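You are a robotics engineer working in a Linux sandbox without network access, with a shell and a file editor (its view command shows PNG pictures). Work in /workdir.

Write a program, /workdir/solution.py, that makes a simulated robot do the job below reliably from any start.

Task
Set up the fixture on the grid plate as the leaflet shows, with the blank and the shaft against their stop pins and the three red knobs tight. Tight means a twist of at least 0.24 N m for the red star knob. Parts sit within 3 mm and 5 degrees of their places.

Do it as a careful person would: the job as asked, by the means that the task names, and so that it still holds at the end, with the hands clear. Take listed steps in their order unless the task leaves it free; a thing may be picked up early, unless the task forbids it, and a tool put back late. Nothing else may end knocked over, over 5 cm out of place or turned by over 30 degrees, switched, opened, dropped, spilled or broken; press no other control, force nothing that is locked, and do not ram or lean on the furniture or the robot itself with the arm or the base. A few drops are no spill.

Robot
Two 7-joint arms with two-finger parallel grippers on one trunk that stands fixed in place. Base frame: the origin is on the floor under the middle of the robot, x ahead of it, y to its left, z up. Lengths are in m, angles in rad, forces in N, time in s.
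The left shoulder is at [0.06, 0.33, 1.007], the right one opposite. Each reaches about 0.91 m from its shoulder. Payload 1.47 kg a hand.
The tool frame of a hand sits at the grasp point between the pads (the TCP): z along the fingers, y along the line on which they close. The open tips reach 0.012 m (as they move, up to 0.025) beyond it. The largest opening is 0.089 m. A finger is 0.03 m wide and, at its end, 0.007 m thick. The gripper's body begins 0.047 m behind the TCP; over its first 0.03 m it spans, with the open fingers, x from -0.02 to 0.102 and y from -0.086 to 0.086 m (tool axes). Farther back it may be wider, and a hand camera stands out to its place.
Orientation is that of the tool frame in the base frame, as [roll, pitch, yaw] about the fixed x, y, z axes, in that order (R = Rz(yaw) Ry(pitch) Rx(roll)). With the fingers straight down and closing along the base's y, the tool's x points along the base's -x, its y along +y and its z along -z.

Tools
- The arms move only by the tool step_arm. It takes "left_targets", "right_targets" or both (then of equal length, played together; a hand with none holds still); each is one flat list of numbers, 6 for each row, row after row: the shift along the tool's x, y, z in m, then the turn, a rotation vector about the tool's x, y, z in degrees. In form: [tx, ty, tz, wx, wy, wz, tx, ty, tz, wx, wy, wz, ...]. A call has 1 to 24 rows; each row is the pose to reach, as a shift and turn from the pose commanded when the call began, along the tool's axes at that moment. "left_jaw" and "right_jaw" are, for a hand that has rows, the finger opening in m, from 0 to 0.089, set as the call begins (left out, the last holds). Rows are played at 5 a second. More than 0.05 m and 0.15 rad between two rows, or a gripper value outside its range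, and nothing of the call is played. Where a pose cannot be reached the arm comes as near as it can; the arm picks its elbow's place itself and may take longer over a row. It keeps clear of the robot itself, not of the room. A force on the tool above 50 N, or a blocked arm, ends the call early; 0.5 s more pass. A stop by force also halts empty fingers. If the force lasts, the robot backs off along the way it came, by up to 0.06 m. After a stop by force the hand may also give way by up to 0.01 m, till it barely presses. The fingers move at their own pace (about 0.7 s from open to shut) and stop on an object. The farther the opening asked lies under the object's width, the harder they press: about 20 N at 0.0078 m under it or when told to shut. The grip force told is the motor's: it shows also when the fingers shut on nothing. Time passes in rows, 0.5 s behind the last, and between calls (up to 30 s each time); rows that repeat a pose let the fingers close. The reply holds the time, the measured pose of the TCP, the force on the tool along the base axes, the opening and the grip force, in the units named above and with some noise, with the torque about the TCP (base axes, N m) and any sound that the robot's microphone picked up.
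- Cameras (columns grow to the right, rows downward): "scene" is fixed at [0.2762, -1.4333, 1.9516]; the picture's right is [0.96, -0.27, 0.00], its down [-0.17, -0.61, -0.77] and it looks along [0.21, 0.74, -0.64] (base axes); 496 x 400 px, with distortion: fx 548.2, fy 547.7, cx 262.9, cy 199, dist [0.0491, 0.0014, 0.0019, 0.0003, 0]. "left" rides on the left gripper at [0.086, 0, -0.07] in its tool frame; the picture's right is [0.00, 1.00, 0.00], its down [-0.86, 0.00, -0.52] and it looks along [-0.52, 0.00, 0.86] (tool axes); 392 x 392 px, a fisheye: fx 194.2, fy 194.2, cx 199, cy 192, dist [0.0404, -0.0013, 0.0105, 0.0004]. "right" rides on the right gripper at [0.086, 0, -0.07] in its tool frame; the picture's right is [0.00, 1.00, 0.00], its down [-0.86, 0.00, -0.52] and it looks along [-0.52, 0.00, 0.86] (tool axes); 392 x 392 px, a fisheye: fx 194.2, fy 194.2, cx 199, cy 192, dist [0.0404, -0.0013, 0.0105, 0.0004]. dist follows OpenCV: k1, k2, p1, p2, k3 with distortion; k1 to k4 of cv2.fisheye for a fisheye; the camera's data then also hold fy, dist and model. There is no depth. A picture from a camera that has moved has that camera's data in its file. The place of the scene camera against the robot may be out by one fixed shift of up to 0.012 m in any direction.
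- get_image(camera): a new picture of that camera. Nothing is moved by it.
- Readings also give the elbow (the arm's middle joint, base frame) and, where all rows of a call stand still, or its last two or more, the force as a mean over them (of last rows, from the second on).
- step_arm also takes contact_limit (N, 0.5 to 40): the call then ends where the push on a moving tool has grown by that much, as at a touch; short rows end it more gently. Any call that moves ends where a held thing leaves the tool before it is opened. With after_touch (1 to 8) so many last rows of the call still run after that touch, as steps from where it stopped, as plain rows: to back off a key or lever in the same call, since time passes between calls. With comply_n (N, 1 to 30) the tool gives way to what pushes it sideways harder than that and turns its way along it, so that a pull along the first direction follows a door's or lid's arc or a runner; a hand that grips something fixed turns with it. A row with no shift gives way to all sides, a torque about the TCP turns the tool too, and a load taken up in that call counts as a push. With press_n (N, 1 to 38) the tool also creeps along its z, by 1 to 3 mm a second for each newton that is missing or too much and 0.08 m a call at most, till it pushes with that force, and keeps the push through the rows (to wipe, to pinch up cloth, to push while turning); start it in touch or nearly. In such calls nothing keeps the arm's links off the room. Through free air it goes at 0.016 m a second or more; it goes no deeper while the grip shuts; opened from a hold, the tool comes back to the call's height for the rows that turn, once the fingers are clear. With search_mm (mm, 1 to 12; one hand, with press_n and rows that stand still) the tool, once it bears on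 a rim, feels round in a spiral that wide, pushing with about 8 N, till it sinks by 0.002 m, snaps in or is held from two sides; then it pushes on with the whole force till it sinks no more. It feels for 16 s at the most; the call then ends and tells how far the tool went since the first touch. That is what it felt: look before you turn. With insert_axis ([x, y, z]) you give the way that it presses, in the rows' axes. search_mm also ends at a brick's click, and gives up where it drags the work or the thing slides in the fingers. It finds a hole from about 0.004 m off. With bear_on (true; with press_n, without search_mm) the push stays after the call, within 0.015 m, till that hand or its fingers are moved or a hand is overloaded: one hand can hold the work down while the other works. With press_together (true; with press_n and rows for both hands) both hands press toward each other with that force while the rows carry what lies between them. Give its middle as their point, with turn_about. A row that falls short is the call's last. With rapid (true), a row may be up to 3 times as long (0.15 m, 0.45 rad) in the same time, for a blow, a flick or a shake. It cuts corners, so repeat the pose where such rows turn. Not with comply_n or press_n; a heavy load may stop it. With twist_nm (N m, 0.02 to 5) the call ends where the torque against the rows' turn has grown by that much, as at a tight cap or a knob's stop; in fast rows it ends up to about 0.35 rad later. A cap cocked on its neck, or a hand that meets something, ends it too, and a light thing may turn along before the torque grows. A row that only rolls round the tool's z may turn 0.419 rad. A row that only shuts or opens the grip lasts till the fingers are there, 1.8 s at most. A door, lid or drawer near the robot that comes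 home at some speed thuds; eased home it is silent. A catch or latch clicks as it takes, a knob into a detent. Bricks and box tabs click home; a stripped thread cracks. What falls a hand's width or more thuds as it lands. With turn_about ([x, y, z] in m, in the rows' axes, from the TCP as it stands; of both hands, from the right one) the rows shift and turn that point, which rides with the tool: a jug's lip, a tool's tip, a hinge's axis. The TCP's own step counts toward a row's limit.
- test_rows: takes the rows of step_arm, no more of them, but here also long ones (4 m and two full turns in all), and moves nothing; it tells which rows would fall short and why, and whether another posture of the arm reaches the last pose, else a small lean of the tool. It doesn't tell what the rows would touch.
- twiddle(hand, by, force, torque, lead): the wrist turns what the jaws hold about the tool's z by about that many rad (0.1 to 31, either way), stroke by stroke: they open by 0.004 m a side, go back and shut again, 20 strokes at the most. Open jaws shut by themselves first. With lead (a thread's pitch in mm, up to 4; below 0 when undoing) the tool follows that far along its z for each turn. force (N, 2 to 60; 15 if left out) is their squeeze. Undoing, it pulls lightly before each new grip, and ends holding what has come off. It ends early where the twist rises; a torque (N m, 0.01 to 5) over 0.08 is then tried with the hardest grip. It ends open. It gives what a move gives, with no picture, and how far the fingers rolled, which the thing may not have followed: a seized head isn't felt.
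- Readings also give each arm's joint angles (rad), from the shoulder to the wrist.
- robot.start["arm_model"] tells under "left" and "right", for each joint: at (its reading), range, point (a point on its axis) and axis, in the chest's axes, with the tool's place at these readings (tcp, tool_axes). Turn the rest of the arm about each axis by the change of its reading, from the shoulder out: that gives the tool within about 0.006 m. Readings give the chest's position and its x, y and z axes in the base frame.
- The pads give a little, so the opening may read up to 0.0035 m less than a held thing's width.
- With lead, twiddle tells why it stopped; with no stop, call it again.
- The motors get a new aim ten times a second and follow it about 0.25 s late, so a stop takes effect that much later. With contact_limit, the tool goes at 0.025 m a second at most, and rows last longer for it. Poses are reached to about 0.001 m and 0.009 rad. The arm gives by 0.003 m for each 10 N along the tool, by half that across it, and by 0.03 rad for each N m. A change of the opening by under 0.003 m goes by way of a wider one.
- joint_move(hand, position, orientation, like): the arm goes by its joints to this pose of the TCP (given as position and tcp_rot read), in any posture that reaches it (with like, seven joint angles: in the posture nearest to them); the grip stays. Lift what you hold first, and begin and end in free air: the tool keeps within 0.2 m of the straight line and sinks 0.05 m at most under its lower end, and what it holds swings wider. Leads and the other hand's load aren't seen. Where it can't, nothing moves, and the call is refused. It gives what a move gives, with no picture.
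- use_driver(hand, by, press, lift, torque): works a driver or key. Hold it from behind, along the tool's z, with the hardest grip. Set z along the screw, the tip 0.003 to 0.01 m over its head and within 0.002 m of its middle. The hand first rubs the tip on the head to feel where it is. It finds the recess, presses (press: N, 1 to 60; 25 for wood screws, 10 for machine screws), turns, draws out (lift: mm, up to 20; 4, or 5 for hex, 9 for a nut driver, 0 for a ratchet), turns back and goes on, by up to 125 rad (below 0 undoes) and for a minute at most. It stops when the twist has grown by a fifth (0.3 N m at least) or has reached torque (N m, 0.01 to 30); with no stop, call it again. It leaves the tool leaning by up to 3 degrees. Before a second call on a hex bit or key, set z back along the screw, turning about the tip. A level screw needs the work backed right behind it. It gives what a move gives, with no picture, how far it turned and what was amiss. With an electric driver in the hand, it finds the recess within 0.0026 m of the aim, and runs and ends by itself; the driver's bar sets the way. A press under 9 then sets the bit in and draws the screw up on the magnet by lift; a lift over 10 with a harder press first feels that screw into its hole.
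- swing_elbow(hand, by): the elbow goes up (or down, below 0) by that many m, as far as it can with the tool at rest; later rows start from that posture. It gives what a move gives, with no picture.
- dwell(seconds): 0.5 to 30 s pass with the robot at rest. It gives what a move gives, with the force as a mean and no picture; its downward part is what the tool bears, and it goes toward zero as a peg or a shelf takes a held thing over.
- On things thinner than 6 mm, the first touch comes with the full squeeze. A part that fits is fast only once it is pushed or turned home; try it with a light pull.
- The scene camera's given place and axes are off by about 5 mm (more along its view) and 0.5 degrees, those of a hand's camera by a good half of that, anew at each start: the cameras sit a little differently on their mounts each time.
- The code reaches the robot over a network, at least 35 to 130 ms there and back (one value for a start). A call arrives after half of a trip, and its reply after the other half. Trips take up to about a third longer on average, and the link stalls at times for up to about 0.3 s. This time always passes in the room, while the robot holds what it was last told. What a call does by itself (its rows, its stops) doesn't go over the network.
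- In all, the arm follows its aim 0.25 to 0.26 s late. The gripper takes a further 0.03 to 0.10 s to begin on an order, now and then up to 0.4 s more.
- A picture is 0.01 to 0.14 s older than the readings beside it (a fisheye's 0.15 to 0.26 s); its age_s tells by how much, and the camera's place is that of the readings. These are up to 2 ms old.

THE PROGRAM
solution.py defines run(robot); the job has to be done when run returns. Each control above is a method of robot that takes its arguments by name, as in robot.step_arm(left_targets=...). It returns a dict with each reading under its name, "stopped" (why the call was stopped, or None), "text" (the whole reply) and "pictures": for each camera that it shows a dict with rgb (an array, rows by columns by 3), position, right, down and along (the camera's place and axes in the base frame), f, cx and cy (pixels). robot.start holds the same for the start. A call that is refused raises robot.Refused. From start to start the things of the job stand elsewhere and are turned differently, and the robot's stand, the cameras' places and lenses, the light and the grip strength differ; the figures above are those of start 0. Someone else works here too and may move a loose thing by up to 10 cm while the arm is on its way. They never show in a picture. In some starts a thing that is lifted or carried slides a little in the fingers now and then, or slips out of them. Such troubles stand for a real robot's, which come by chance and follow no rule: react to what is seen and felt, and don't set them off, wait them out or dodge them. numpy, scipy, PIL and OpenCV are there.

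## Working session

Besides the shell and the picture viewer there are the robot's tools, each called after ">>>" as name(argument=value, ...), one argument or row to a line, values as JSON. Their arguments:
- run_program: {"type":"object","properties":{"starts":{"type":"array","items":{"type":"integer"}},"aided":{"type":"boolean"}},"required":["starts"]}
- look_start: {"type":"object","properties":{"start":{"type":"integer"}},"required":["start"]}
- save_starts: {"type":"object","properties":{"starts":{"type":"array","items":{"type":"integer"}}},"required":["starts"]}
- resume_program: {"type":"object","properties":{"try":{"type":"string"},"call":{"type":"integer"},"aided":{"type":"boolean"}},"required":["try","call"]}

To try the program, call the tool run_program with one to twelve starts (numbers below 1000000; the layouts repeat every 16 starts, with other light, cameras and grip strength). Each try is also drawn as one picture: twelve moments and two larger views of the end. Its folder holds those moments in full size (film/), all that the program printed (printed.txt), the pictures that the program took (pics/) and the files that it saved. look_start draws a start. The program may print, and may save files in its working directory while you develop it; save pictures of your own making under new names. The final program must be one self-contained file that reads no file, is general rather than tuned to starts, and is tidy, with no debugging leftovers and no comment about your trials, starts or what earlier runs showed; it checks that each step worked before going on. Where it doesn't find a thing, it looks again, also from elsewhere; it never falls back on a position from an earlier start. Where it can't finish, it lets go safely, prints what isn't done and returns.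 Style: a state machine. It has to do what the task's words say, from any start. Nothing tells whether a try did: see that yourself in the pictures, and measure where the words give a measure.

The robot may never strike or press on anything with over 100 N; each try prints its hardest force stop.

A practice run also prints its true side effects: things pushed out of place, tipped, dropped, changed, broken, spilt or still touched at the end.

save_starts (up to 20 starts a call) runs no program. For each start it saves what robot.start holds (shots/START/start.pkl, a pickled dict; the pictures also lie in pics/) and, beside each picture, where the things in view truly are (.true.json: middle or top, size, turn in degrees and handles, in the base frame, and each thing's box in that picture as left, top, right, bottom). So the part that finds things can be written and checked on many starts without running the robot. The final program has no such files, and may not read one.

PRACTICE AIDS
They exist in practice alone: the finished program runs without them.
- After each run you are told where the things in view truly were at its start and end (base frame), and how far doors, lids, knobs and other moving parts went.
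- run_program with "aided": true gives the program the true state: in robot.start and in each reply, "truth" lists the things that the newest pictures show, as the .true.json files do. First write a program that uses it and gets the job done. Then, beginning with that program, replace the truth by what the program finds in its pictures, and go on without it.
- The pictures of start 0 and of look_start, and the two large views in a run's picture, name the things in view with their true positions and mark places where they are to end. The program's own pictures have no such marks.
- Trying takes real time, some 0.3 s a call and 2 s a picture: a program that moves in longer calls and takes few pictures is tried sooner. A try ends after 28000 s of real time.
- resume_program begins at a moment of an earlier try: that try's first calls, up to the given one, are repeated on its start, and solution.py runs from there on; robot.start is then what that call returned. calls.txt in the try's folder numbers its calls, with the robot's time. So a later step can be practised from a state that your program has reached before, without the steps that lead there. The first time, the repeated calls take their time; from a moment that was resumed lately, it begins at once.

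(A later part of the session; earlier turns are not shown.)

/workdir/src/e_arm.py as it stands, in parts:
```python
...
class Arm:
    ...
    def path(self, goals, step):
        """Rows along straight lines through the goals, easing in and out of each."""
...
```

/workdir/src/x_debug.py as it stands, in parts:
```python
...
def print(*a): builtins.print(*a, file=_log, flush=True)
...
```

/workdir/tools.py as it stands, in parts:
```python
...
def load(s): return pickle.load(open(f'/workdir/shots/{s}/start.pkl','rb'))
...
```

```bash
cd /workdir && cat src/e_arm.py src/f_plan.py
```

```text
# ---------------------------------------------------------------- the arms

class Trouble(Exception):
    """A step did not go as meant."""


def lean(yaw, tilt, roll=0.0):
    """Tool axes with the fingers tilted from straight down toward the heading yaw (degrees).

    The hand camera is then on the far, raised side.
    """
    return Rotation.from_euler('ZYX', [yaw, -tilt, roll], degrees=True).as_matrix() @ FLIP


def lean_of(R):
    yaw, pitch, roll = Rotation.from_matrix(R @ FLIP).as_euler('ZYX', degrees=True)
    return np.array([yaw, -pitch, roll])


def angle_between(a, b):
    return np.degrees(Rotation.from_matrix(a.R @ b.R.T).magnitude())


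def floats(values):
    return [float(v) for v in values]


class Arm:
    """One arm with its gripper and camera."""

    def __init__(self, robot, name):
        self.robot, self.name = robot, name
        self.side = 1 if name == 'left' else -1
        self.reading = robot.start
        self.shoulder = np.array(robot.start['chest position']) + robot.start['arm_model'][name]['point'][0]
        self.home = Pose(self.shoulder + [0.55, 0.20 * self.side, -0.02], lean(10 * self.side, 12))
        self.given_mount = self.mount = None

    def read(self, what):
        return self.reading[f'{self.name}_{what}']

    @property
    def pose(self):
        return Pose(self.read('position'), Rotation.from_euler('xyz', self.read('tcp_rot')).as_matrix())

    @property
    def opening(self):
        return self.read('opening')

    @property
    def force(self):
        return np.array(self.read('wrist_force'))

    @property
    def torque(self):
        return np.array(self.read('ft_torque'))

    def play(self, poses, jaw=None, **options):
        """One step_arm call through the poses. Returns why it was stopped, or None."""
        rows = [self.pose.inv() * pose for pose in poses]
        options[f'{self.name}_targets'] = floats(np.concatenate(
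            [np.r_[row.p, Rotation.from_matrix(row.R).as_rotvec(degrees=True)] for row in rows]))
        if jaw is not None:
            options[f'{self.name}_jaw'] = float(np.clip(jaw, 0, 0.089))
        self.reading = self.robot.step_arm(**options)
        return self.reading['stopped']

    def path(self, goals, step):
        """Rows along straight lines through the goals, easing in and out of each."""
        poses, start = [], self.pose
        for goal in goals:
            a, b = lean_of(start.R), lean_of(goal.R)
            size = max(np.linalg.norm(goal.p - start.p) / step, np.abs(b - a).sum() / 8, 1e-6)
            shares = np.ones(int(np.ceil(size)) + (size > 1.5))
            if size > 1.5:
                shares[[0, -1]] = 0.5
            poses += [Pose(start.p + t * (goal.p - start.p), lean(*(a + t * (b - a))))
                      for t in np.cumsum(shares) / shares.sum()]
            start = goal
        return poses

    def follow(self, goals, step=0.04, jaw=None, rest=2, **options):
        """Moves through the goals. Returns why it was stopped, or None."""
        poses = self.path(goals, step)
        poses += poses[-1:] * rest
        while len(poses) > 24:
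            stopped = self.play(poses[:21] + poses[20:21], jaw, **options)
            if stopped or not self.is_at(poses[20], 0.008):
                return stopped or 'fell short'
            poses = poses[21:]
        return self.play(poses, jaw, **options)

    def is_at(self, goal, tolerance):
        return np.linalg.norm(self.pose.p - goal.p) < tolerance and angle_between(self.pose, goal) < 3

    def go(self, *goals, tolerance=0.004, **options):
        """Moves through free air."""
        stopped = self.follow(goals, **options)
        if not stopped and not self.is_at(goals[-1], tolerance - 0.001):
            stopped = self.follow(goals[-1:], **options)
        if stopped or not self.is_at(goals[-1], tolerance):
            raise Trouble(f'the {self.name} arm did not get through: {stopped or "out of reach"}')

    def trim(self, goal):
        """Takes out the last fraction of a millimetre, by the tool's own readings."""
        for _ in range(3):
            error = np.linalg.norm(self.pose.p - goal.p)
            askew = angle_between(self.pose, goal) > 0.6
            if error < 0.0003 and not askew:
                break
            self.go(goal if askew else Pose(goal.p, self.pose.R))

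    def feel(self, shift, limit, step=0.004):
        """Moves by the shift, or till the push has grown by the limit. True if it met something."""
        return bool(self.follow([self.pose.shifted(shift)], step, contact_limit=limit))

    def search(self, force, width):
        """Presses straight down and feels round for a hole."""
        return self.play([self.pose] * 3, press_n=force, search_mm=width, insert_axis=floats(self.pose.R.T @ -UP))

    def nudge(self, degrees, axis):
        """Turns on by a little about an upright axis. Returns the twist about it that the hand then meets."""
        self.play([self.pose.turned(np.radians(degrees) * UP, axis)])
        return -np.sign(degrees) * (self.torque + np.cross(self.pose.p - axis, self.force))[2]

    def grip(self, opening):
        self.play([self.pose] * 2, jaw=opening)

    def is_wound(self):
        """True if the arm has drifted into a posture in which a rolling joint may soon meet its end."""
        return np.any(np.abs(self.read('joint angles'))[[0, 2, 4, 6]] > [1.6, 1.6, 2.2, 2.7])

    def unfold(self):
        """Goes home by the joints, into the elbow-up posture with the wrist in the middle of its range."""
        self.reading = self.robot.joint_move(hand=self.name, position=floats(self.home.p),
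                                             orientation=floats(Rotation.from_matrix(self.home.R).as_euler('xyz')),
                                             like=[-0.35 * self.side, 0.3, 0.0, 1.7, 0.0, 1.1, -0.15 * self.side])

    def wait(self, seconds=0.5):
        self.reading = self.robot.dwell(seconds=seconds)

    def look(self):
        """A picture from the hand's camera; the arm should have come to rest."""
        picture = self.robot.get_image(camera=self.name)['pictures'][self.name]
        if self.mount is None:
            self.given_mount = self.mount = self.pose.inv() * camera_pose(picture)
        return View(picture, camera_pose(picture) * self.given_mount.inv(), self.mount, self.opening)


# ---------------------------------------------------------------- choosing grasps

WRIST_BACK, WRIST_OFFSET = 0.247, 0.076
EASY_REACH, FULL_REACH = 0.600, 0.640
FINGER_HALF_WIDTH = 0.015
JAW_GAP = 0.005
HOVER = 0.050
AMPLE_ROOM = 0.008
FLOORS = (BENCH, PLATE, RACK, CRADLE)
SWEEP_STEP = 7.5
TILTS = (0, 8, 15, 20, 25, 30, 35, 40, 45)

# For each kind: the hand's headings on it, the width between the fingers, and the heights on
# the part for the fingers' lowest corner, best first.
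GRIPS = {PAD: ((0,), 0.024, (0.002,)),
         PIN: ((0,), 0.016, (0.006, 0.014)),
         POST: ((0,), 0.018, (0.018, 0.028)),
         VEE: ((0,), 0.076, (0.004, 0.010)),
         BLANK: ((0,), 0.056, (0.008, 0.014)),
         SHAFT: ((0,), 0.030, (-0.009,)),
         STRAP: ((0, 180), 0.024, (0.002,)),
         KNOB: ((0,), 0.035, (0.005,))}


class Thing:
    """A part, or something in the way, where it was last seen."""

    def __init__(self, kind, pose):
        self.kind, self.pose = kind, pose

    def gap(self, points):
        """How far points are from the thing and the space under it (negative inside)."""
        low, high = self.kind.low, self.kind.high
        local = self.pose.inv()(points)
        rounding = 0.0 if self.kind.period else high[0]
        outside = np.abs(local[:, :2] - (low + high)[:2] / 2) - (high - low)[:2] / 2 + rounding
        beside = np.hypot(*np.maximum(outside, 0).T) + np.minimum(outside.max(1), 0) - rounding
        above = local[:, 2] - high[2]
        return np.hypot(np.maximum(beside, 0), np.maximum(above, 0)) + np.minimum(np.maximum(beside, above), 0)


def grid(x, y, z, spacing):
    """Points that fill a box given by three ranges, any of which may be a single value."""
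    axes = [np.linspace(min(r), max(r), int(np.ceil(np.ptp(r) / spacing)) + 1) for r in (x, y, z)]
    return np.stack(np.meshgrid(*axes), -1).reshape(-1, 3)


@functools.lru_cache(maxsize=None)
def hand_points(opening):
    """Points on the gripper's surface, in the tool frame."""
    half, tip, wide = opening / 2, tip_depth(opening), FINGER_HALF_WIDTH
    parts = []
    for back in (0.0, 0.004, *np.arange(0.007, tip + 0.047, 0.004)):
        outer = half + np.interp(back, [0.0069, 0.007, 0.041, 0.045, 0.057, 0.065], [0.007, 0.0125, 0.0125, 0.018, 0.032, 0.042])
        parts += [grid((-wide, wide), (y,), (tip - back,), 0.004) for y in (half, outer)]
        parts += [grid((x,), (half, outer), (tip - back,), 0.004) for x in (-wide, wide)]
    span = max(half + 0.042, 0.060)
    parts += [grid((-0.020, 0.020), (0, span), (-0.047,), 0.005), grid((0.020, 0.102), (0, 0.050), (-0.047,), 0.008),
              grid((-0.020,), (0, span), (-0.077, -0.047), 0.006), grid((-0.042,), (0, 0.050), (-0.160, -0.077), 0.010)]
    points = np.vstack(parts)
    return np.vstack([points, points * [1, -1, 1]])


def crowding(tool, opening, things):
    """0 where the gripper has ample room, rising to infinity where it would touch one of the things."""
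    points = tool(hand_points(round(opening, 3)))
    room = AMPLE_ROOM
    for thing in things:
        near = points[points[:, 2] < thing.pose.p[2] + thing.kind.high[2] + room]
        if len(near) and thing.gap(tool.p[None])[0] < 0.2:
            gap = thing.gap(near).min()
            room = min(room, gap * 5 if thing.kind in FLOORS else gap)
    return np.inf if room < 0.0005 else 4 * (1 - room / AMPLE_ROOM) ** 2


def stretch(arm, tool):
    """The distance from shoulder to wrist that a pose of the tool needs."""
    flange = tool.inv()(arm.shoulder) + [0, 0, WRIST_BACK]
    return np.hypot(flange[2], np.hypot(*flange[:2]) - WRIST_OFFSET)


def bearing(arm, point):
    dx, dy, _ = point - arm.shoulder
    return np.degrees(np.arctan2(dy, dx))


def strain(arm, tool):
    """0 for a pose that the arm takes with ease, rising to infinity for one it cannot take."""
    length = max(stretch(arm, tool), stretch(arm, tool.shifted(HOVER * UP)))
    swing = abs(lean_of(tool.R)[0] - bearing(arm, tool.p))
    if length > FULL_REACH or swing > 135:
        return np.inf
    return 3 * (max(length - EASY_REACH, 0) / (FULL_REACH - EASY_REACH)) ** 2 + (swing / 120) ** 2


class Grasp:
    """A way to hold a kind: the tool's pose in the part's frame."""

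    def __init__(self, kind, heading, tilt, height):
        self.kind, self.tilt, self.width = kind, tilt, GRIPS[kind][1]
        self.open = min(self.width + 2 * JAW_GAP, 0.089)
        self.loose = self.width + JAW_GAP
        setback = max(FINGER_HALF_WIDTH * (1 - tilt / 45), 0.005)
        corner = yawed(heading) @ [-setback, 0, height]
        R = lean(heading, tilt)
        self.tool = Pose(corner - R @ [-FINGER_HALF_WIDTH, 0, tip_depth(self.width)], R)

    def best_stance(self, arm, pose, opening, things):
        """Of the poses that look the same as this one, the best for the hand: (cost, pose)."""
        best = (np.inf, pose)
        for yaw in np.arange(0, 360, self.kind.period or 10):
            stance = pose * flat(0, 0, 0, yaw)
            tool = stance * self.tool
            cost = strain(arm, tool)
            if cost < best[0]:
                cost += max(crowding(tool, width, things) for width in (self.width, opening))
            if cost < best[0]:
                best = (cost, stance)
        return best

    def sweep(self, arm, seat, things):
        """The knob's poses, clockwise, through which the hand can turn it in one stroke."""
        middle = bearing(arm, seat.p)
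        stances = [flat(*seat.p, middle + yaw) for yaw in SWEEP_STEP * np.arange(11, -12, -1)]
        free = [strain(arm, s * self.tool) + crowding(s * self.tool, self.open, things) < np.inf for s in stances]
        runs = [[s for s, _ in run] for ok, run in itertools.groupby(zip(stances, free), lambda pair: pair[1]) if ok]
        return max(runs, key=len, default=[])


def grasps(kind):
    """All ways to hold a kind, each with a cost for how good a hold it is."""
    headings, _, heights = GRIPS[kind]
    for heading, tilt, (rank, height) in itertools.product(headings, TILTS, enumerate(heights)):
        yield 0.4 * rank + 0.5 * (tilt / 45) ** 2, Grasp(kind, heading, tilt, height)


def within_reach(arm, tool):
    """The pose, drawn back toward the shoulder as far as the arm needs."""
    back = unit((arm.shoulder - tool.p) * [1, 1, 0])
    while stretch(arm, tool) > FULL_REACH - 0.012:
        tool = tool.shifted(0.004 * back)
    return tool


class Move:
    """A plan to bring a thing to a place: the arm, the grasp, and the part's pose at both ends."""

    def __init__(self, arm, grasp, thing, start, end):
        self.arm, self.grasp, self.thing, self.start, self.end = arm, grasp, thing, start, end


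def plan_move(arms, sources, place, around_source, around_place):
    """The best way to bring one of the things to the place: (cost, Move or None)."""
    best = (np.inf, None)
    for arm, (cost, grasp) in itertools.product(arms, grasps(sources[0].kind)):
        if cost >= best[0]:
            continue
        if grasp.kind is KNOB:
            sweep = grasp.sweep(arm, place, around_place)
            place_cost, end = (20 / len(sweep), sweep[0]) if len(sweep) > 8 else (np.inf, None)
        else:
            place_cost, end = grasp.best_stance(arm, place, grasp.loose, around_place)
        for thing in sources:
            if cost + place_cost < best[0]:
                pick_cost, start = grasp.best_stance(arm, thing.pose, grasp.open, [t for t in around_source if t is not thing])
                if cost + place_cost + pick_cost < best[0]:
                    best = (cost + place_cost + pick_cost, Move(arm, grasp, thing, start, end))
    return best
```

```bash
cd /workdir && cat src/g_job.py
```

```text
# ---------------------------------------------------------------- the job

class Step:
    """One line of the leaflet: a kind of part and its place in the plate's frame."""

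    def __init__(self, kind, place):
        self.kind, self.place, self.thing, self.twist = kind, place, None, 0.0


SHAFT_LEVEL = 0.0332
SHAFT_OFFSET = 0.0055
STEPS = ([(PAD, Pose(hole(ij))) for ij in PAD_HOLES] + [(PIN, Pose(hole(ij))) for ij in PIN_HOLES]
         + [(POST, Pose(hole(ij))) for ij in POST_HOLES] + [(VEE, Pose(hole((i, -1)))) for i in (1, -1)]
         + [(SHAFT, flat(0.012, -PITCH, SHAFT_LEVEL)), (BLANK, flat(0.002, 0.084, PAD.high[2]))]
         + [(STRAP, flat(*hole(ij, CLAMP_LEVEL), yaw)) for ij, yaw in zip(STUDS, (180, 90, 0))]
         + [(KNOB, Pose(hole(ij, CLAMP_LEVEL + STRAP.high[2]))) for ij in STUDS])
CRUISE = 0.165
OVERTRAVEL = 0.0005
THREAD, LEAD = 0.009, 0.00125
TIGHT, FIRM = 0.26, 0.31

# Where the hands look from: offset from the plate's middle, heading and tilt.
PLATE_LOOKS = {'right': [((-0.04, -0.02, 0.16), 20, 30), ((-0.06, 0.0, 0.14), -40, 10),
                         ((-0.06, -0.02, 0.14), 80, 10), ((-0.02, -0.02, 0.14), 20, 45)],
               'left': [((-0.04, 0.05, 0.16), -25, 30), ((-0.07, 0.07, 0.14), 30, 15),
                        ((-0.07, 0.07, 0.14), -85, 15), ((-0.02, 0.05, 0.14), -25, 45)]}
BENCH_LOOKS = {'right': [((-0.20, -0.26, 0.15), 0, 28), ((-0.18, -0.40, 0.15), 0, 28),
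                         ((0.02, -0.36, 0.15), -10, 30), ((0.0, -0.24, 0.15), 10, 30)],
               'left': [((-0.08, 0.34, 0.16), 0, 28), ((-0.16, 0.30, 0.13), 0, 30)]}


class Job:
    """The state machine. Each state is a method that returns the next one."""

    def __init__(self, robot):
        self.robot = robot
        self.arms = {name: Arm(robot, name) for name in ('right', 'left')}
        self.steps = [Step(*step) for step in STEPS]
        self.stock, self.furniture = [], []
        self.plate = self.bench = self.rack = self.step = self.move = self.held = None
        self.busy = None

    def run(self):
        state = self.unfold
        while state:
            print('==', state.__name__, self.step and self.step.kind.name)  #D
            self.robot.tag = f'{state.__name__} {self.step and self.step.kind.name}'  #D
            try:
                state = state()
            except Trouble as trouble:
                print('TROUBLE', trouble)
                builtins.print('TROUBLE', self.step and self.step.kind.name, state.__name__, trouble)  #D
                self.robot.get_image(camera='scene')  #D
                self.busy.look()  #D
                self.busy.follow([self.busy.pose.shifted(0.06 * UP)], rest=3)  #D
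                self.busy.look()  #D
                state = None

    # ---- getting about

    def route(self, arm, goal):
        """The way to a goal by a height that clears everything."""
        level = self.plate.p[2] + CRUISE
        return [within_reach(arm, pose.shifted((level - pose.p[2]) * UP))
                for pose in (arm.pose, goal) if pose.p[2] < level - 0.03] + [goal]

    def park(self, arm):
        arm.go(*self.route(arm, arm.home), rest=0, tolerance=0.05)
        arm.unfold()

    def travel(self, arm, goal, **options):
        """Takes a hand to the goal, with the other hand parked."""
        if self.busy not in (None, arm):
            self.park(self.busy)
        self.busy = arm
        stopped = arm.follow(self.route(arm, goal), rest=3, **options)
        if arm.is_wound():
            print('WOUND', arm.read('joint angles'))  #D
            self.park(arm)
        elif not stopped and arm.is_at(goal, 0.003):
            return
        arm.go(*self.route(arm, goal), rest=3, **options)

    def look_from(self, arm, offset, heading, tilt):
        self.travel(arm, Pose(self.plate.p + offset, lean(heading, tilt)), jaw=0.089)
        return arm.look()

    def things(self):
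        return self.furniture + self.stock + [step.thing for step in self.steps if step.thing]

    def place(self, step):
        return self.plate * step.place

    # ---- states

    def unfold(self):
        for arm in self.arms.values():
            arm.unfold()
        return self.find_plate

    def find_plate(self):
        self.plate = spot_plate(View(self.robot.start['pictures']['scene']))
        views = {name: [self.look_from(arm, *look) for look in PLATE_LOOKS[name]] for name, arm in self.arms.items()}
        self.plate, mounts, misfit = calibrate(views, spot_plate(views['right'][0]), {n: a.mount for n, a in self.arms.items()})
        print('plate', self.plate.p, self.plate.yaw, misfit)  #D
        for name, mount in mounts.items():
            self.arms[name].mount = mount
        self.bench = self.plate.p[2] - PLATE_THICKNESS
        self.furniture = [Thing(BENCH, flat(*self.plate.p[:2], self.bench)), Thing(PLATE, self.plate.shifted(-PLATE_THICKNESS * UP))]
        self.furniture += [Thing(PLATE_CLAMP, self.plate * flat(0, side * 0.160, -PLATE_THICKNESS)) for side in (-1, 1)]
        self.furniture += [Thing(STUD, self.plate * Pose(hole(ij))) for ij in STUDS]
        return self.choose

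    def choose(self):
        self.step = next((step for step in self.steps if not step.thing), None)
        if self.step is None:
            return self.tighten
        if not any(thing.kind is self.step.kind for thing in self.stock):
            return self.search_rack if self.step.kind.pegs else self.search_bench
        return self.plan

    def search_rack(self):
        views = [self.look_from(self.arms['left'], *look) for look in BENCH_LOOKS['left']]
        rack = hunt(RACK, flat(0, 0, self.bench), views, (0.45, 0.05), (0.90, 0.55), count=1)[0][0]
        rack, support = fit(RACK, rack, views)
        self.rack = flat(*rack.p, wrap(rack.yaw, 180))
        self.furniture.append(Thing(RACK, self.rack))
        self.stock += [Thing(kind, self.rack * flat(*xy, RACK_THICKNESS)) for kind, xy in RACK_SLOTS]
        return self.choose

    def search_bench(self):
        views = [self.look_from(self.arms['right'], *look) for look in BENCH_LOOKS['right']]
        found = []
        for kind, level in ((BLANK, 0), (SHAFT, 0.023), (KNOB, 0), (STRAP, 0)):
            wanted = sum(step.kind is kind and not step.thing for step in self.steps)
            for merit, pose in find(kind, flat(0, 0, self.bench + level), views, (0.48, -0.70), (1.0, self.plate.p[1] - 0.14), wanted + 2)[:wanted]:
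                print('found', kind.name, pose.p, pose.yaw, merit)  #D
                found.append(Thing(kind, pose))
        self.stock = [thing for thing in self.stock if thing.kind.pegs] + found
        return self.choose

    def plan(self):
        kind, place = self.step.kind, self.place(self.step)
        if kind is SHAFT:
            place = place.shifted(self.plate.R @ [-0.004, SHAFT_OFFSET, SHAFT_OFFSET])
        sources = [thing for thing in self.stock if thing.kind is kind]
        cost, self.move = plan_move(self.arms.values(), sources, place, self.things(), self.things())
        self.relay = False
        if cost > 4.0:
            for other in self.steps:
                if other.kind is kind and other is not self.step and not other.thing and kind.pegs:
                    first, move = plan_move(self.arms.values(), sources, self.place(other), self.things(), self.things())
                    second, _ = plan_move(self.arms.values(), [Thing(kind, self.place(other))], place, self.things(), self.things())
                    if first + second + 1.5 < cost:
                        cost, self.move, self.relay = first + second + 1.5, move, True
        if self.move is None:
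            raise Trouble(f'no way to bring a {kind.name} to its place')
        m = self.move  #D
        print('plan', cost, m.arm.name, m.grasp.tilt, m.start.p, m.start.yaw, m.end.p, m.end.yaw, self.relay)  #D
        return self.approach

    def approach(self):
        move, arm, kind = self.move, self.move.arm, self.step.kind
        self.travel(arm, (move.start * move.grasp.tool).shifted(HOVER * UP), jaw=min(move.grasp.open + 0.02, 0.089))
        pose, support = fit(kind, move.start, [arm.look()], SLIDE_AND_TURN if kind.period else SLIDE, floor=move.start.p[2] if kind.pegs else None)
        print('refit', (pose.p - move.start.p) * 1000, pose.yaw - move.start.yaw, support)  #D
        if support < 0.4:
            raise Trouble('not there')
        if not kind.pegs:
            move.start = pose
        return self.pick

    def pick(self):
        move, arm = self.move, self.move.arm
        tool = move.start * move.grasp.tool
        arm.go(tool.shifted(0.035 * UP), jaw=move.grasp.open)
        if arm.follow([tool], step=0.01, contact_limit=5):
            raise Trouble('the fingers met something on the way down')
        arm.trim(tool)
        arm.grip(0)
        print('width', arm.opening, (arm.pose.p - tool.p) * 1000)  #D
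        if abs(arm.opening - move.grasp.width) > 0.004:
            raise Trouble('not gripped')
        self.held = arm.pose.inv() * move.start
        self.held = (move.grasp.tool.inv()).shifted((self.held.p - move.grasp.tool.inv().p) * [1, 0, 1])
        self.stock.remove(move.thing)
        arm.go(arm.pose.shifted(0.02 * UP), step=0.008, rest=0)
        print('lifted', arm.opening, arm.read('grasp_force'))  #D
        return self.carry

    def carry(self):
        move, arm, kind = self.move, self.move.arm, self.step.kind
        self.travel(arm, (move.end * self.held.inv()).shifted((0.045 if kind in (BLANK, SHAFT) else 0.03) * UP))
        view = arm.look()
        pose = view.tool * self.held
        ahead, across = unit(view.tool.R[:, 0] * [1, 1, 0]), view.tool.R[:, 1]
        for freedoms in ([[*ahead, 0, 0, 0]], [[*ahead, 0, 0, 0], [*UP, 0, 0, 0], [0, 0, 0, *across]]):  #D
            seen, support = fit(kind, pose, [view], np.array(freedoms))  #D
            print('in hand', np.round([(seen.p - pose.p) @ ahead * 1000, (seen.p - pose.p)[2] * 1000, seen.tilt, support], 2), arm.opening)  #D
        if abs(arm.opening - move.grasp.width) > 0.004:
            raise Trouble('lost')
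        return {BLANK: self.lay_blank, SHAFT: self.lay_shaft, STRAP: self.slip_on, KNOB: self.screw_on}.get(kind, self.insert)

    def sink(self, tool, entry):
        """Lowers the held part into or over its mate, which it meets `entry` above the tool's last pose."""
        arm = self.move.arm
        above = tool.shifted((entry + 0.002) * UP)
        arm.go(above)
        arm.trim(above)
        arm.feel(-(entry + 0.004) * UP, 7)
        print('sink', (arm.pose.p - tool.p) * 1000)  #D
        if arm.pose.p[2] - tool.p[2] > 0.003:
            arm.search(10, 4)
            print('searched', (arm.pose.p - tool.p) * 1000)  #D
        if arm.pose.p[2] - tool.p[2] > 0.003:
            raise Trouble('not in')

    def insert(self):
        self.sink(self.move.end * self.held.inv(), PEG_LENGTH)
        return self.release

    def slip_on(self):
        self.sink(self.move.end * self.held.inv(), STUD_HEIGHT - CLAMP_LEVEL)
        return self.release

    def lay_blank(self):
        arm, tool = self.move.arm, self.move.end * self.held.inv()
        x, y, _ = self.plate.R.T
        above = tool.shifted(0.027 * UP - 0.002 * x - 0.003 * y)
        arm.go(above)
        arm.trim(above)
        if arm.feel(-0.025 * UP, 5):
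            raise Trouble('the blank met something on the way down')
        snug = tool.shifted(OVERTRAVEL * (x + y))
        for _ in range(3):
            if np.linalg.norm((snug.p - arm.pose.p)[:2]) < 0.0003 or arm.feel((snug.p - arm.pose.p) * [1, 1, 0], 5, 0.001):
                break
        print('blank', (arm.pose.p - tool.p) * 1000)  #D
        arm.feel(-0.005 * UP, 4, 0.001)
        print('blank', (arm.pose.p - tool.p) * 1000)  #D
        return self.release

    def lay_shaft(self):
        arm, tool = self.move.arm, self.move.end * self.held.inv()
        arm.trim(tool.shifted(0.045 * UP))
        arm.feel(-0.048 * UP, 4)
        print('down', (arm.pose.p - tool.p) * 1000)  #D
        arm.grip(0.034)
        arm.go(arm.pose.shifted(0.06 * UP), step=0.005)
        arm.look()
        return self.push_shaft

    def push_shaft(self):
        arm, ahead = self.move.arm, self.plate.R[:, 0]
        R = lean(self.plate.yaw, 25)
        end = self.place(self.step)([SHAFT.low[0] + OVERTRAVEL, 0, 0])
        touch = Pose(end - R @ [FINGER_HALF_WIDTH, 0, tip_depth(0)], R)
        start = touch.shifted(-0.014 * ahead)
        arm.go(start.shifted(0.06 * UP), jaw=0)
        if arm.feel(-0.06 * UP, 4, 0.01):
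            raise Trouble('no room behind the shaft')
        arm.follow([touch.shifted(-0.001 * ahead)], 0.002, contact_limit=8)
        arm.feel((touch.p - arm.pose.p) @ ahead * ahead, 5, 0.001)
        print('push', (arm.pose.p - touch.p) * 1000)  #D
        arm.go(start, start.shifted(0.06 * UP), rest=3)
        return self.check

    def screw_on(self):
        arm, grasp, seat = self.move.arm, self.move.grasp, self.place(self.step)
        sweep = grasp.sweep(arm, seat, self.things())
        above = (sweep[0] * self.held.inv()).shifted((THREAD + 0.003) * UP)
        arm.go(above)
        arm.trim(above)
        touched = arm.feel(-0.008 * UP, 4, 0.001)
        height = (arm.pose * self.held).p[2] - seat.p[2]
        print('down', touched, height, len(sweep))  #D
        if not touched:
            raise Trouble('the knob did not meet its stud')
        tool, turned, stopped = self.held.inv(), 0.0, None
        while turned < 9 * 360:
            rows = [(stance * tool).shifted(max(height - LEAD * (turned + SWEEP_STEP * k) / 360, 0) * UP) for k, stance in enumerate(sweep)]
            stopped = arm.play(rows[1:] + rows[-1:], twist_nm=0.15)
            turned += SWEEP_STEP * (len(sweep) - 1)
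            arm.grip(grasp.open + 0.002)
            if stopped:
                break
            tool = grasp.tool
            rows = [(stance * tool).shifted(max(height - LEAD * turned / 360, 0) * UP) for stance in sweep[::-1]]
            arm.play(rows[1:] + rows[-1:])
            arm.grip(0)
        print('turns', turned / 360, stopped)  #D
        arm.go(arm.pose.shifted(HOVER * UP), step=0.02, rest=3)
        return self.check

    def tighten(self):
        step = next((step for step in self.steps if step.kind is KNOB and step.twist < TIGHT), None)
        if step is None:
            return self.finish
        arm, seat = self.arms['right'], self.place(step)
        things = [thing for thing in self.things() if thing is not step.thing]
        grasp, sweep = next((g, s) for _, g in grasps(KNOB) for s in [g.sweep(arm, seat, things)] if len(s) > 10)
        tool = sweep[len(sweep) // 2 - 5] * grasp.tool
        self.travel(arm, tool.shifted(HOVER * UP), jaw=grasp.open + 0.002)
        arm.look()
        if arm.follow([tool], step=0.01, contact_limit=5):
            raise Trouble('the fingers met something on the way down')
        arm.trim(tool)
        arm.grip(0)
        twists = [0.0]
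        while len(twists) < 80 and step.twist < FIRM:
            twists.append(arm.nudge(-1.0, seat.p))
            step.twist = max(step.twist, min(twists[-2:]))
        print('twists', np.round(twists, 2).tolist(), arm.read('grasp_force'))  #D
        arm.grip(grasp.open + 0.002)
        arm.go(arm.pose.shifted(HOVER * UP), step=0.02, rest=3)
        arm.look()
        if step.twist < TIGHT:
            raise Trouble('a knob is not tight')
        return self.tighten

    def release(self):
        arm = self.move.arm
        arm.grip(self.move.grasp.loose)
        arm.go(arm.pose.shifted(HOVER * UP), step=0.02, rest=3)
        return self.check

    def check(self):
        kind, place = self.step.kind, self.move.end if self.relay else self.place(self.step)
        pose, support = fit(kind, place, [self.move.arm.look()], SLIDE_AND_TURN if kind.period else SLIDE, floor=self.plate.p[2])
        print('placed', (pose.p - place.p) * 1000, pose.yaw - place.yaw, support)  #D
        if self.relay:
            self.stock.append(Thing(kind, place))
        else:
            self.step.thing = Thing(kind, place)
        return self.choose

    def finish(self):
        self.park(self.busy)


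def run(robot):
    Job(robot).run()
```

```bash
cd /workdir && cat build.py dev.py src/x_debug.py t15.py e7.py lg r0.py r1.py sheet.py; ls runs; nproc; free -g
```

```text
import sys,glob,os
# usage: build.py [experiment.py]   (final: build.py --final)
parts=sorted(p for p in glob.glob('/workdir/src/*.py') if not os.path.basename(p).startswith('x_'))
text=''.join(open(p).read() for p in parts)
if '--final' in sys.argv: text=''.join(l for l in text.splitlines(True) if not l.rstrip().endswith('#D'))
else:
    text+=open('/workdir/src/x_debug.py').read()
    for a in sys.argv[1:]: text+='\n'+open(a).read()
open('/workdir/solution.py','w').write(text); compile(text,'solution.py','exec'); print(len(text.split('\n')),'lines')
import pickle,sys,numpy as np,cv2,json
from tools import up,save,load
def src(*names):
    g={}
    for n in names: exec(compile(open(f'/workdir/src/{n}.py').read(),n,'exec'),g)
    return g
def gam(a,g=0.7): return (255*(np.clip(a,0,255)/255.)**g).astype(np.uint8)
def setup(g,run,start):
    Pose=g['Pose']; from scipy.spatial.transform import Rotation as Rot
    P=pickle.load(open(f'/workdir/runs/{run}/pics.pkl','rb'))
    d=load(start%16); nom={}
    for h in ('left','right'):
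        T=Pose(d[h+'_position'],Rot.from_euler('xyz',d[h+'_tcp_rot']).as_matrix())
        nom[h]=T.inv()*g['camera_pose'](d['pictures'][h])
    def view(i,m=nom):
        p=P[i];h=p['cam']
        return g['View'](p,g['camera_pose'](p)*nom[h].inv(),m[h],p['state'][h+'_opening'])
    return P,nom,view
def pics(run):
    import glob
    f=open(glob.glob(f'/workdir/runs/{run}*/pics.pkl')[0],'rb'); P=[]
    while True:
        try: P.append(pickle.load(f))
        except EOFError: return P
def setup2(g,run,start):
    Pose=g['Pose']; from scipy.spatial.transform import Rotation as Rot
    P=pics(run); nom={}
    for h in ('left','right'):
        M=[Pose(p['state'][h+'_position'],Rot.from_euler('xyz',p['state'][h+'_tcp_rot']).as_matrix()).inv()*g['camera_pose'](p) for p in P if p['cam']==h][:1]
        if M: nom[h]=M[0]
    def view(i,m=nom):
        p=P[i];h=p['cam']
        return g['View'](p,g['camera_pose'](p)*nom[h].inv(),m[h],p['state'][h+'_opening'])
    return P,nom,view

def truth0(s):
    seen={}
    for c in ('scene','left','right'):
        for t in json.load(open(f'/workdir/shots/{s%16}/pics/000_{c}.true.json'))['things']: seen[(t['name'],tuple(t['centre']))]=t
    return list(seen.values())
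def draw(view,items,k=3,g=0.7):
    im=up(gam(view.rgb*100,g),k).copy()
    for kind,pose in items:
        p,_=kind.shape.outline(pose,view.camera.p)
        for u,v in (view.project(p)+0.5)*k-0.5: cv2.circle(im,(int(round(u)),int(round(v))),0 if k<4 else 1,(0,255,0),-1)
    return im


import pickle, builtins
_log = open('log.txt', 'w')
def print(*a): builtins.print(*a, file=_log, flush=True)
np.set_printoptions(precision=4, suppress=True, linewidth=200)
class Spy:
    """dev only: logs calls, keeps pictures"""
    def __init__(s, robot):
        s.r = robot; s.start = robot.start; s.Refused = robot.Refused; s.last = robot.start; s.n = 0; s.f = open('pics.pkl', 'wb'); s.np = 0; s.h = 'right'; s.tag = ''; s.truth = robot.start.get('truth')
    def __getattr__(s, name):
        fn = getattr(s.r, name)
        def call(**kw):
            r = fn(**kw); s.n += 1
            if name == 'get_image':
                h = kw['camera']; p = dict(r['pictures'][h]); p.update(cam=h, tag=s.tag, n=s.n, truth=r.get('truth'), state={k: v for k, v in s.last.items() if k not in ('pictures', 'text', 'truth', 'arm_model')})
                s.truth = r.get('truth'); pickle.dump(p, s.f); s.f.flush(); print(f'  #{s.n} pic {s.np} {h}'); s.np += 1
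                return r
            s.last = r
            h = kw.get('hand') or ('left' if 'left_targets' in kw else 'right' if 'right_targets' in kw else s.h); s.h = h
            if h + '_position' not in r: print(f'  #{s.n}', name, r['text']); return r
            R = Rotation.from_euler('xyz', r[h + '_tcp_rot']).as_matrix()
            opt = {k: (np.round(v, 4).tolist() if not isinstance(v, (str, bool)) else v) for k, v in kw.items() if not k.endswith('targets') and k not in ('hand', 'like', 'position', 'orientation')}
            extra = [l for l in r['text'].split('\n') if not l.startswith(('t:', 'left_', 'right_', 'chest', 'left joints', 'right joints')) and l != r['stopped']]
            print(f"  #{s.n} {r['t']} {name[:4]} {h[0]} n{len(kw.get(h + '_targets', [])) // 6} {r[h + '_position']} {np.round(lean_of(R), 1).tolist()} F{r[h + '_wrist_force']} T{r[h + '_ft_torque']} o{r[h + '_opening']} g{r[h + '_grasp_force']} q{np.round(r[h + '_joint angles'], 1).tolist()}", opt or '', (r['stopped'] or '').replace('stopped in row','STOP').replace('the force on the tool changed by as much as was asked; the commanded pose now lies on the row\'s line, as far along as the tool got','touch').replace(' (right hand)','').replace(' (left hand)',''), extra or '')
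            return r
        return call
_run = run
def run(robot):
    try: _run(Spy(robot))
    except Exception:
        import traceback; print(traceback.format_exc()); builtins.print(traceback.format_exc()[-200:])
from dev import *
import re
NAME={'rest pad':'pad','stop pin':'pin','heel post':'post','vee block':'vee','blank':'blank','shaft':'shaft','strap clamp':'strap','star knob':'knob'}
def drops(run):
    P=pics(run); out=[]; i=0
    while i<len(P):
        if P[i]['tag'].startswith('drop ') and len(P[i]['tag'].split())>3 and P[i]['tag'][-1].isdigit():
            w=P[i]['tag'].split(); name=' '.join(w[1:-2]); c=np.array(list(map(float,w[-2:])))
            T={(t['name'],tuple(t['centre'])):t for p in P[i+2:i+3] for t in p['truth'] if NAME[name] in t['name']}
            prev={(t['name'],tuple(np.round(t['centre'],2))) for p in P[:i] for t in p['truth'] or []}
            new=[t for k,t in T.items() if (k[0],tuple(np.round(k[1],2))) not in prev]
            out.append((i,name,c,new)); i+=3
        else: i+=1
    return P,out
if __name__=='__main__':
  ims=[]
  for run in ('020_start27','020_start28','020_start30'):
    P,D=drops(run)
    for i,name,c,new in D:
        print(run[-2:],i,name,[(np.round(np.array(t['centre'][:2])-c,3).tolist(),t['centre'][2],t.get('tilt',0)) for t in new])
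        im=gam(P[i]['rgb'][40:260,90:310],0.7).copy(); cv2.putText(im,f'{run[-2:]} {i} {name}',(2,12),0,0.45,(255,255,0),1); ims.append(im)
  ims+=[ims[0]*0]*(-len(ims)%8)
  save('a',np.vstack([np.hstack(ims[k:k+8]) for k in range(0,len(ims),8)]))
def run(robot):
    robot=Spy(robot)
    try:
        rng=np.random.default_rng(int(abs(robot.start['left_position'][0])*1e6))
        job=Job(robot); carry=job.carry
        def drop():
            m=job.move; arm=m.arm; kind=job.step.kind
            if kind.pegs and rng.random()<0.35 and not job.relay: return carry()
            goal=m.end*job.held.inv(); f=rng.random()
            a,b=lean_of(arm.pose.R),lean_of(goal.R)
            p=arm.pose.p+f*(goal.p-arm.pose.p); low=(arm.pose*job.held).p[2]+kind.low[2]-(0.012 if kind.pegs else 0)
            p[2]=arm.pose.p[2]+0.847-low
            g=within_reach(arm,Pose(p,lean(*(a+f*(b-a)))))
            arm.follow([within_reach(arm,Pose([*arm.pose.p[:2],p[2]],arm.pose.R)),g],rest=0)
            c=(arm.pose*job.held).p.copy(); d=unit((goal.p-arm.pose.p)*[1,1,0])
            arm.follow([within_reach(arm,g.shifted(0.06*d+0.02*UP))],jaw=min(0.089,m.grasp.width+0.012))
            print('DROP',kind.name,c)
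            robot.tag=f'drop {kind.name} {c[0]:.3f} {c[1]:.3f}'
            h=bearing(arm,c)
            for lat,back in ((0,0.07),(0.09,0.03),(-0.09,0.03)):
                T=within_reach(arm,Pose([c[0],c[1],job.plate.p[2]+0.135]+yawed(h)@[-back,lat,0],lean(h,30)))
                arm.follow([T],jaw=0.089,rest=3); arm.look()
            job.steps.remove(job.step)
            return job.choose
        job.carry=drop; job.tighten=lambda: None
        approach=job.approach
        def safe():
            try: return approach()
            except Trouble: job.stock.remove(job.move.thing); job.steps.remove(job.step); return job.choose
        job.approach=safe
        pick=job.pick
        def safe2():
            try: return pick()
            except Trouble:
                job.move.arm.grip(job.move.grasp.open); job.stock.remove(job.move.thing); job.steps.remove(job.step); return job.choose
        job.pick=safe2
        job.run()
    except Exception:
        import traceback; print(traceback.format_exc()); builtins.print(traceback.format_exc()[-300:])
#!/bin/bash
grep -v '^  #' /workdir/runs/$1*/log.txt | grep -v '^== \(choose\|appro\|pick\|carry\|insert\|release\|check\)' | cut -c1-200
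SKIP=12
def run(robot):
    robot=Spy(robot)
    try:
        r=robot.dwell(seconds=0.5)
        robot.start=dict(r); robot.start['arm_model']={h:{'point':[[0.06,s*0.33,0]]} for h,s in (('left',1),('right',-1))}
        robot.start['pictures']=robot.get_image(camera='scene')['pictures']
        globals()['spot_plate']=lambda v: flat(0.72,-0.08,0.762)
        job=Job(robot); orig=job.find_plate
        def find_plate():
            nxt=orig()
            for st in job.steps[:SKIP]: st.thing=Thing(st.kind,job.place(st))
            return nxt
        job.find_plate=find_plate
        job.run()
    except Exception:
        import traceback; print(traceback.format_exc()); builtins.print(traceback.format_exc()[-600:])
import sys
from dev import *
run=sys.argv[1]; P=pics(run)
if len(sys.argv)==2: print([(i,p['tag']) for i,p in enumerate(P)]); sys.exit()
crop=sys.argv[2]; idx=[int(a) for a in sys.argv[3:]]
f={'full':lambda a:a,'mid':lambda a:up(a[70:300,85:315],2),'near':lambda a:up(a[130:290,120:280],3)}[crop]
ims=[f(gam(P[i]['rgb'],0.65)).copy() for i in idx]
for im,i in zip(ims,idx): cv2.putText(im,f"{i} {P[i]['tag']}",(4,14),0,0.5,(255,255,0),1)
n=min(4,len(ims))
while len(ims)%n: ims.append(ims[0]*0)
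save('a',np.vstack([np.hstack(ims[k:k+n]) for k in range(0,len(ims),n)]))
002_start5
003_start0
004_start0
005_start4
006_start4
007_start11
007_start13
007_start24
007_start42
007_start60
007_start7
008_start0
009_start0
010_start0
011_start0
012_start0
013_start0
014_start0
015_start0
016_start0
017_start0
018_start1
018_start2
018_start3
018_start4
019_start1
019_start10
019_start2
019_start5
019_start6
019_start7
019_start8
019_start9
020_start19
020_start27
020_start28
020_start30
2
               total        used        free      shared  buff/cache   available
Mem:               3           0           3           0           0           3
Swap:              0           0           0
```

```bash
cd /workdir && cat kin.py; python3 - <<'E'
import json
t=json.load(open('shots/0/pics/000_scene.true.json')) if __import__('os').path.exists('shots/0/pics/000_scene.true.json') else None
print(type(t))
print(json.dumps(t)[:3000])
E
ls shots shots/0 shots/0/pics
```

```text
import numpy as np
from scipy.spatial.transform import Rotation as Rot
def rodr(a,t):
    K=np.array([[0,-a[2],a[1]],[a[2],0,-a[0]],[-a[1],a[0],0]])
    return np.eye(3)+np.sin(t)*K+(1-np.cos(t))*K@K
class Kin:
    def __init__(s,m,chest):
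        s.at=np.array(m['at']); s.lo,s.hi=np.array(m['range']).T
        s.pt=np.array(m['point'])+chest; s.ax=np.array(m['axis']); s.ax/=np.linalg.norm(s.ax,axis=1)[:,None]
        s.tcp=np.array(m['tcp'])+chest; s.R=np.array(m['tool_axes']).T
    def fk(s,q,jac=False):
        R=np.eye(3); t=np.zeros(3); P=[];A=[]
        for i in range(7):
            P.append(R@s.pt[i]+t); A.append(R@s.ax[i])
            Ri=rodr(s.ax[i],q[i]-s.at[i]); t=t+R@(s.pt[i]-Ri@s.pt[i]); R=R@Ri
        p=R@s.tcp+t; P=np.array(P); A=np.array(A)
        if jac: return p,R@s.R,np.vstack([np.cross(A,p-P).T,A.T]),P
        return p,R@s.R
    def ik(s,p,R,q,n=100):
        q=np.array(q,float)
        for k in range(n):
            a,B,J,_=s.fk(q,True)
            e=np.r_[p-a,Rot.from_matrix(R@B.T).as_rotvec()*0.3]; J[3:]*=0.3
            if np.linalg.norm(e)<1e-5: break
            dq=J.T@np.linalg.solve(J@J.T+1e-4*np.eye(6),e)
            q=np.clip(q+dq/max(1,np.abs(dq).max()/0.3),s.lo,s.hi)
        return q,np.linalg.norm(e)
<class 'dict'>
{"time_s": 0.0, "things": [{"name": "red-banded rest pad", "centre": [0.566, 0.334, 0.76], "size": [0.024, 0.024, 0.024], "yaw": -94.0, "tilt": 0, "foot_top_z": [0.748, 0.772], "box": [211, 143, 218, 149]}, {"name": "red-banded rest pad", "centre": [0.563, 0.283, 0.76], "size": [0.024, 0.024, 0.024], "yaw": -94.0, "tilt": 0, "foot_top_z": [0.748, 0.772], "box": [214, 151, 219, 156]}, {"name": "red-banded rest pad", "centre": [0.559, 0.232, 0.76], "size": [0.024, 0.024, 0.024], "yaw": -94.0, "tilt": 0, "foot_top_z": [0.748, 0.772], "box": [215, 158, 222, 164]}, {"name": "blue-banded stop pin", "centre": [0.556, 0.181, 0.768], "size": [0.016, 0.016, 0.04], "yaw": -94.0, "tilt": 0, "foot_top_z": [0.748, 0.788], "box": [218, 163, 223, 171]}, {"name": "blue-banded stop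 pin", "centre": [0.553, 0.13, 0.768], "size": [0.016, 0.016, 0.04], "yaw": -94.0, "tilt": 0, "foot_top_z": [0.748, 0.788], "box": [219, 171, 224, 180]}, {"name": "blue-banded stop pin", "centre": [0.624, 0.33, 0.768], "size": [0.016, 0.016, 0.04], "yaw": -94.0, "tilt": 0, "foot_top_z": [0.748, 0.788], "box": [227, 138, 232, 146]}, {"name": "blue-banded stop pin", "centre": [0.621, 0.279, 0.768], "size": [0.016, 0.016, 0.04], "yaw": -94.0, "tilt": 0, "foot_top_z": [0.748, 0.788]}, {"name": "yellow-banded heel post", "centre": [0.617, 0.228, 0.778], "size": [0.018, 0.018, 0.06], "yaw": -94.0, "tilt": 0, "foot_top_z": [0.748, 0.808], "box": [231, 149, 236, 161]}, {"name": "yellow-banded heel post", "centre": [0.614, 0.177, 0.778], "size": [0.018, 0.018, 0.06], "yaw": -94.0, "tilt": 0, "foot_top_z": [0.748, 0.808], "box": [233, 156, 239, 170]}, {"name": "yellow-banded heel post", "centre": [0.611, 0.126, 0.778], "size": [0.018, 0.018, 0.06], "yaw": -94.0, "tilt": 0, "foot_top_z": [0.748, 0.808], "box": [235, 164, 241, 178]}, {"name": "black vee block", "centre": [0.681, 0.284, 0.768], "size": [0.076, 0.02, 0.04], "yaw": -94.0, "tilt": 0, "foot_top_z": [0.748, 0.788], "box": [242, 138, 251, 156]}, {"name": "black vee block", "centre": [0.673, 0.164, 0.768], "size": [0.076, 0.02, 0.04], "yaw": -94.0, "tilt": 0, "foot_top_z": [0.748, 0.788], "box": [248, 156, 257, 174]}, {"name": "square aluminium blank", "centre": [0.86, -0.346, 0.758], "size": [0.056, 0.1, 0.036], "yaw": -105.0, "tilt": 0, "foot_top_z": [0.74, 0.776], "box": [336, 243, 372, 264]}, {"name": "turned aluminium shaft", "centre": [0.815, -0.484, 0.763], "size": [0.03, 0.14, 0.03], "yaw": -65.0, "tilt": 0, "foot_top_z": [0.748, 0.778], "box": [337, 273, 378, 307]}, {"name": "steel strap clamp", "centre": [0.59, -0.328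, 0.746], "size": [0.076, 0.024, 0.012], "yaw": -96.0, "tilt": 0, "foot_top_z": [0.74, 0.752], "box": [261, 260, 273, 280]}, {"name": "steel strap clamp", "centre": [0.558, -0.233, 0.746], "size": [0.076, 0.024, 0.012], "yaw": -72.0, "tilt": 0, "foot_top_z": [0.74, 0.752], "box": [239, 242, 259, 259]}]}
shots:
0
1
10
11
12
13
14
15
2
3
4
5
6
7
8
9

shots/0:
pics
start.pkl

shots/0/pics:
000_left.json
000_left.png
000_left.true.json
000_right.json
000_right.png
000_right.true.json
000_scene.json
000_scene.png
000_scene.true.json
```

View /workdir/start0/pics/000_scene.png

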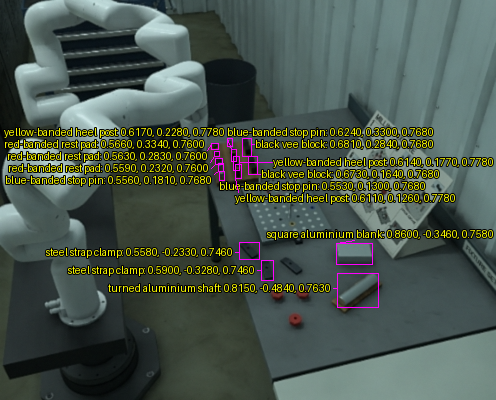

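```bash
cd /workdir && python3 t15.py; python3 t14.py 018 019 | tail -60; ls runs/019_start2 runs/019_start2/film
```

```text
27 11 rest pad [([0.001, -0.001], 0.772, 0)]
27 15 rest pad [([-0.006, 0.018], 0.772, 90)]
27 19 rest pad [([0.019, 0.107], 0.772, 90), ([0.001, 0.0], 0.772, 0)]
27 23 stop pin [([-0.027, -0.012], 0.748, 90)]
27 33 stop pin [([-0.056, 0.007], 0.748, 90), ([-0.027, 0.024], 0.748, 90)]
27 40 heel post [([-0.001, 0.003], 0.792, 0)]
27 44 heel post [([0.0, -0.004], 0.79, 0)]
27 48 vee block [([0.016, 0.11], 0.78, 180)]
27 57 shaft [([-0.007, 0.004], 0.767, 1)]
27 61 blank [([0.007, -0.016], 0.758, 0)]
27 65 strap clamp [([-0.022, 0.006], 0.768, 0)]
27 69 strap clamp []
27 73 strap clamp [([0.0, -0.001], 0.768, 0)]
27 77 star knob []
27 81 star knob []
27 85 star knob []
28 11 rest pad [([0.005, 0.005], 0.752, 90)]
28 18 rest pad [([0.0, 0.0], 0.772, 0)]
28 25 stop pin [([-0.03, 0.008], 0.77, 90)]
28 29 stop pin [([0.017, 0.026], 0.748, 90)]
28 33 stop pin [([0.002, 0.011], 0.748, 90)]
28 40 heel post [([-0.053, 0.002], 0.749, 90)]
28 44 heel post [([0.005, -0.027], 0.771, 90)]
28 48 vee block [([-0.018, -0.043], 0.772, 90)]
28 52 vee block [([-0.001, -0.001], 0.782, 0)]
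28 60 shaft [([-0.129, -0.088], 0.755, 8)]
28 64 blank [([0.0, -0.01], 0.758, 0)]
28 68 strap clamp [([0.189, -0.003], 0.746, 180)]
28 72 strap clamp [([-0.008, 0.001], 0.768, 180)]
30 11 rest pad [([-0.064, 0.192], 0.76, 0), ([-0.02, 0.027], 0.772, 90)]
30 15 rest pad [([-0.111, -0.037], 0.752, 180)]
30 19 rest pad [([0.048, 0.021], 0.774, 180)]
30 23 stop pin []
30 33 stop pin [([-0.028, 0.026], 0.768, 90)]
30 37 heel post [([0.003, -0.003], 0.79, 0)]
30 41 heel post [([0.001, -0.001], 0.792, 0)]
30 45 heel post [([0.033, 0.037], 0.769, 90)]
30 49 vee block [([0.039, 0.023], 0.771, 107)]
30 53 vee block [([0.003, -0.009], 0.77, 23)]
30 61 shaft [([-0.015, -0.01], 0.758, 154)]
30 65 blank [([-0.001, -0.003], 0.78, 0)]
30 69 strap clamp [([-0.01, 0.002], 0.752, 90)]
30 73 strap clamp []
30 77 strap clamp [([-0.044, 0.02], 0.746, 180)]
30 81 star knob []
30 85 star knob []
30 89 star knob []
runs/018_start1 []
runs/018_start2 []
runs/018_start3 []
runs/018_start4 ['heel post [ 0.2 -1.5  0.3] tilt 1']
runs/019_start1 []
runs/019_start10 ['stop pin [ 50.9  -7.3 -52.5] tilt 90']
runs/019_start2 []
runs/019_start5 []
runs/019_start6 []
runs/019_start7 []
runs/019_start8 ['rest pad [ 0.6  0.8 -2.2] tilt 1']
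runs/019_start9 ['blank [-1.3 -0.4  0.3] tilt 6']
runs/019_start2:
calls.txt
film
film.png
log.txt
pics
pics.pkl
printed.txt
solution.py

runs/019_start2/film:
00_0s.png
01_48s.png
02_98s.png
03_157s.png
04_222s.png
05_362s.png
06_498s.png
07_768s.png
08_903s.png
09_1059s.png
10_1312s.png
11_1513s.png
```

```bash
cd /workdir && cat tools.py | head -30; python3 sheet.py 020_start28 full 11 12 13 25 29 30 40 48 && cp v/a.png v/b.png && python3 sheet.py 020_start30 mid 11 15 19 33 45 49 53 61 69 81 85 89
```

```text
import pickle, numpy as np, cv2, json
from PIL import Image
def load(s): return pickle.load(open(f'/workdir/shots/{s}/start.pkl','rb'))
def up(a,k): return cv2.resize(a,None,fx=k,fy=k,interpolation=cv2.INTER_CUBIC)
def save(n,a): Image.fromarray(np.ascontiguousarray(a)).save('/workdir/v/'+n+'.png')
def project(p,P):
    P=np.asarray(P,float); d=P-p['position']
    x=d@p['right']; y=d@p['down']; z=d@p['along']
    k=p['dist']
    if p['model']=='fisheye':
        r=np.hypot(x,y); th=np.arctan2(r,z); t2=th*th
        s=th*(1+t2*(k[0]+t2*(k[1]+t2*(k[2]+t2*k[3]))))/np.maximum(r,1e-12)
        u,v=x*s,y*s
    else:
        a,b=x/z,y/z; r2=a*a+b*b; s=1+r2*(k[0]+r2*(k[1]+r2*k[4]))
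        u=a*s+2*k[2]*a*b+k[3]*(r2+2*a*a); v=b*s+k[2]*(r2+2*b*b)+2*k[3]*a*b
    return np.stack([p['f']*u+p['cx'],p['fy']*v+p['cy']],-1)
def ortho(p,x0,x1,y0,y1,z,res):
    # image up = +x, image left=+y
    xs=np.arange(x1,x0,-res); ys=np.arange(y1,y0,-res)
    X,Y=np.meshgrid(xs,ys,indexing='ij')
    uv=project(p,np.stack([X,Y,np.full_like(X,z)],-1)).astype(np.float32)
    return cv2.remap(p['rgb'],uv[...,0],uv[...,1],cv2.INTER_CUBIC)
```

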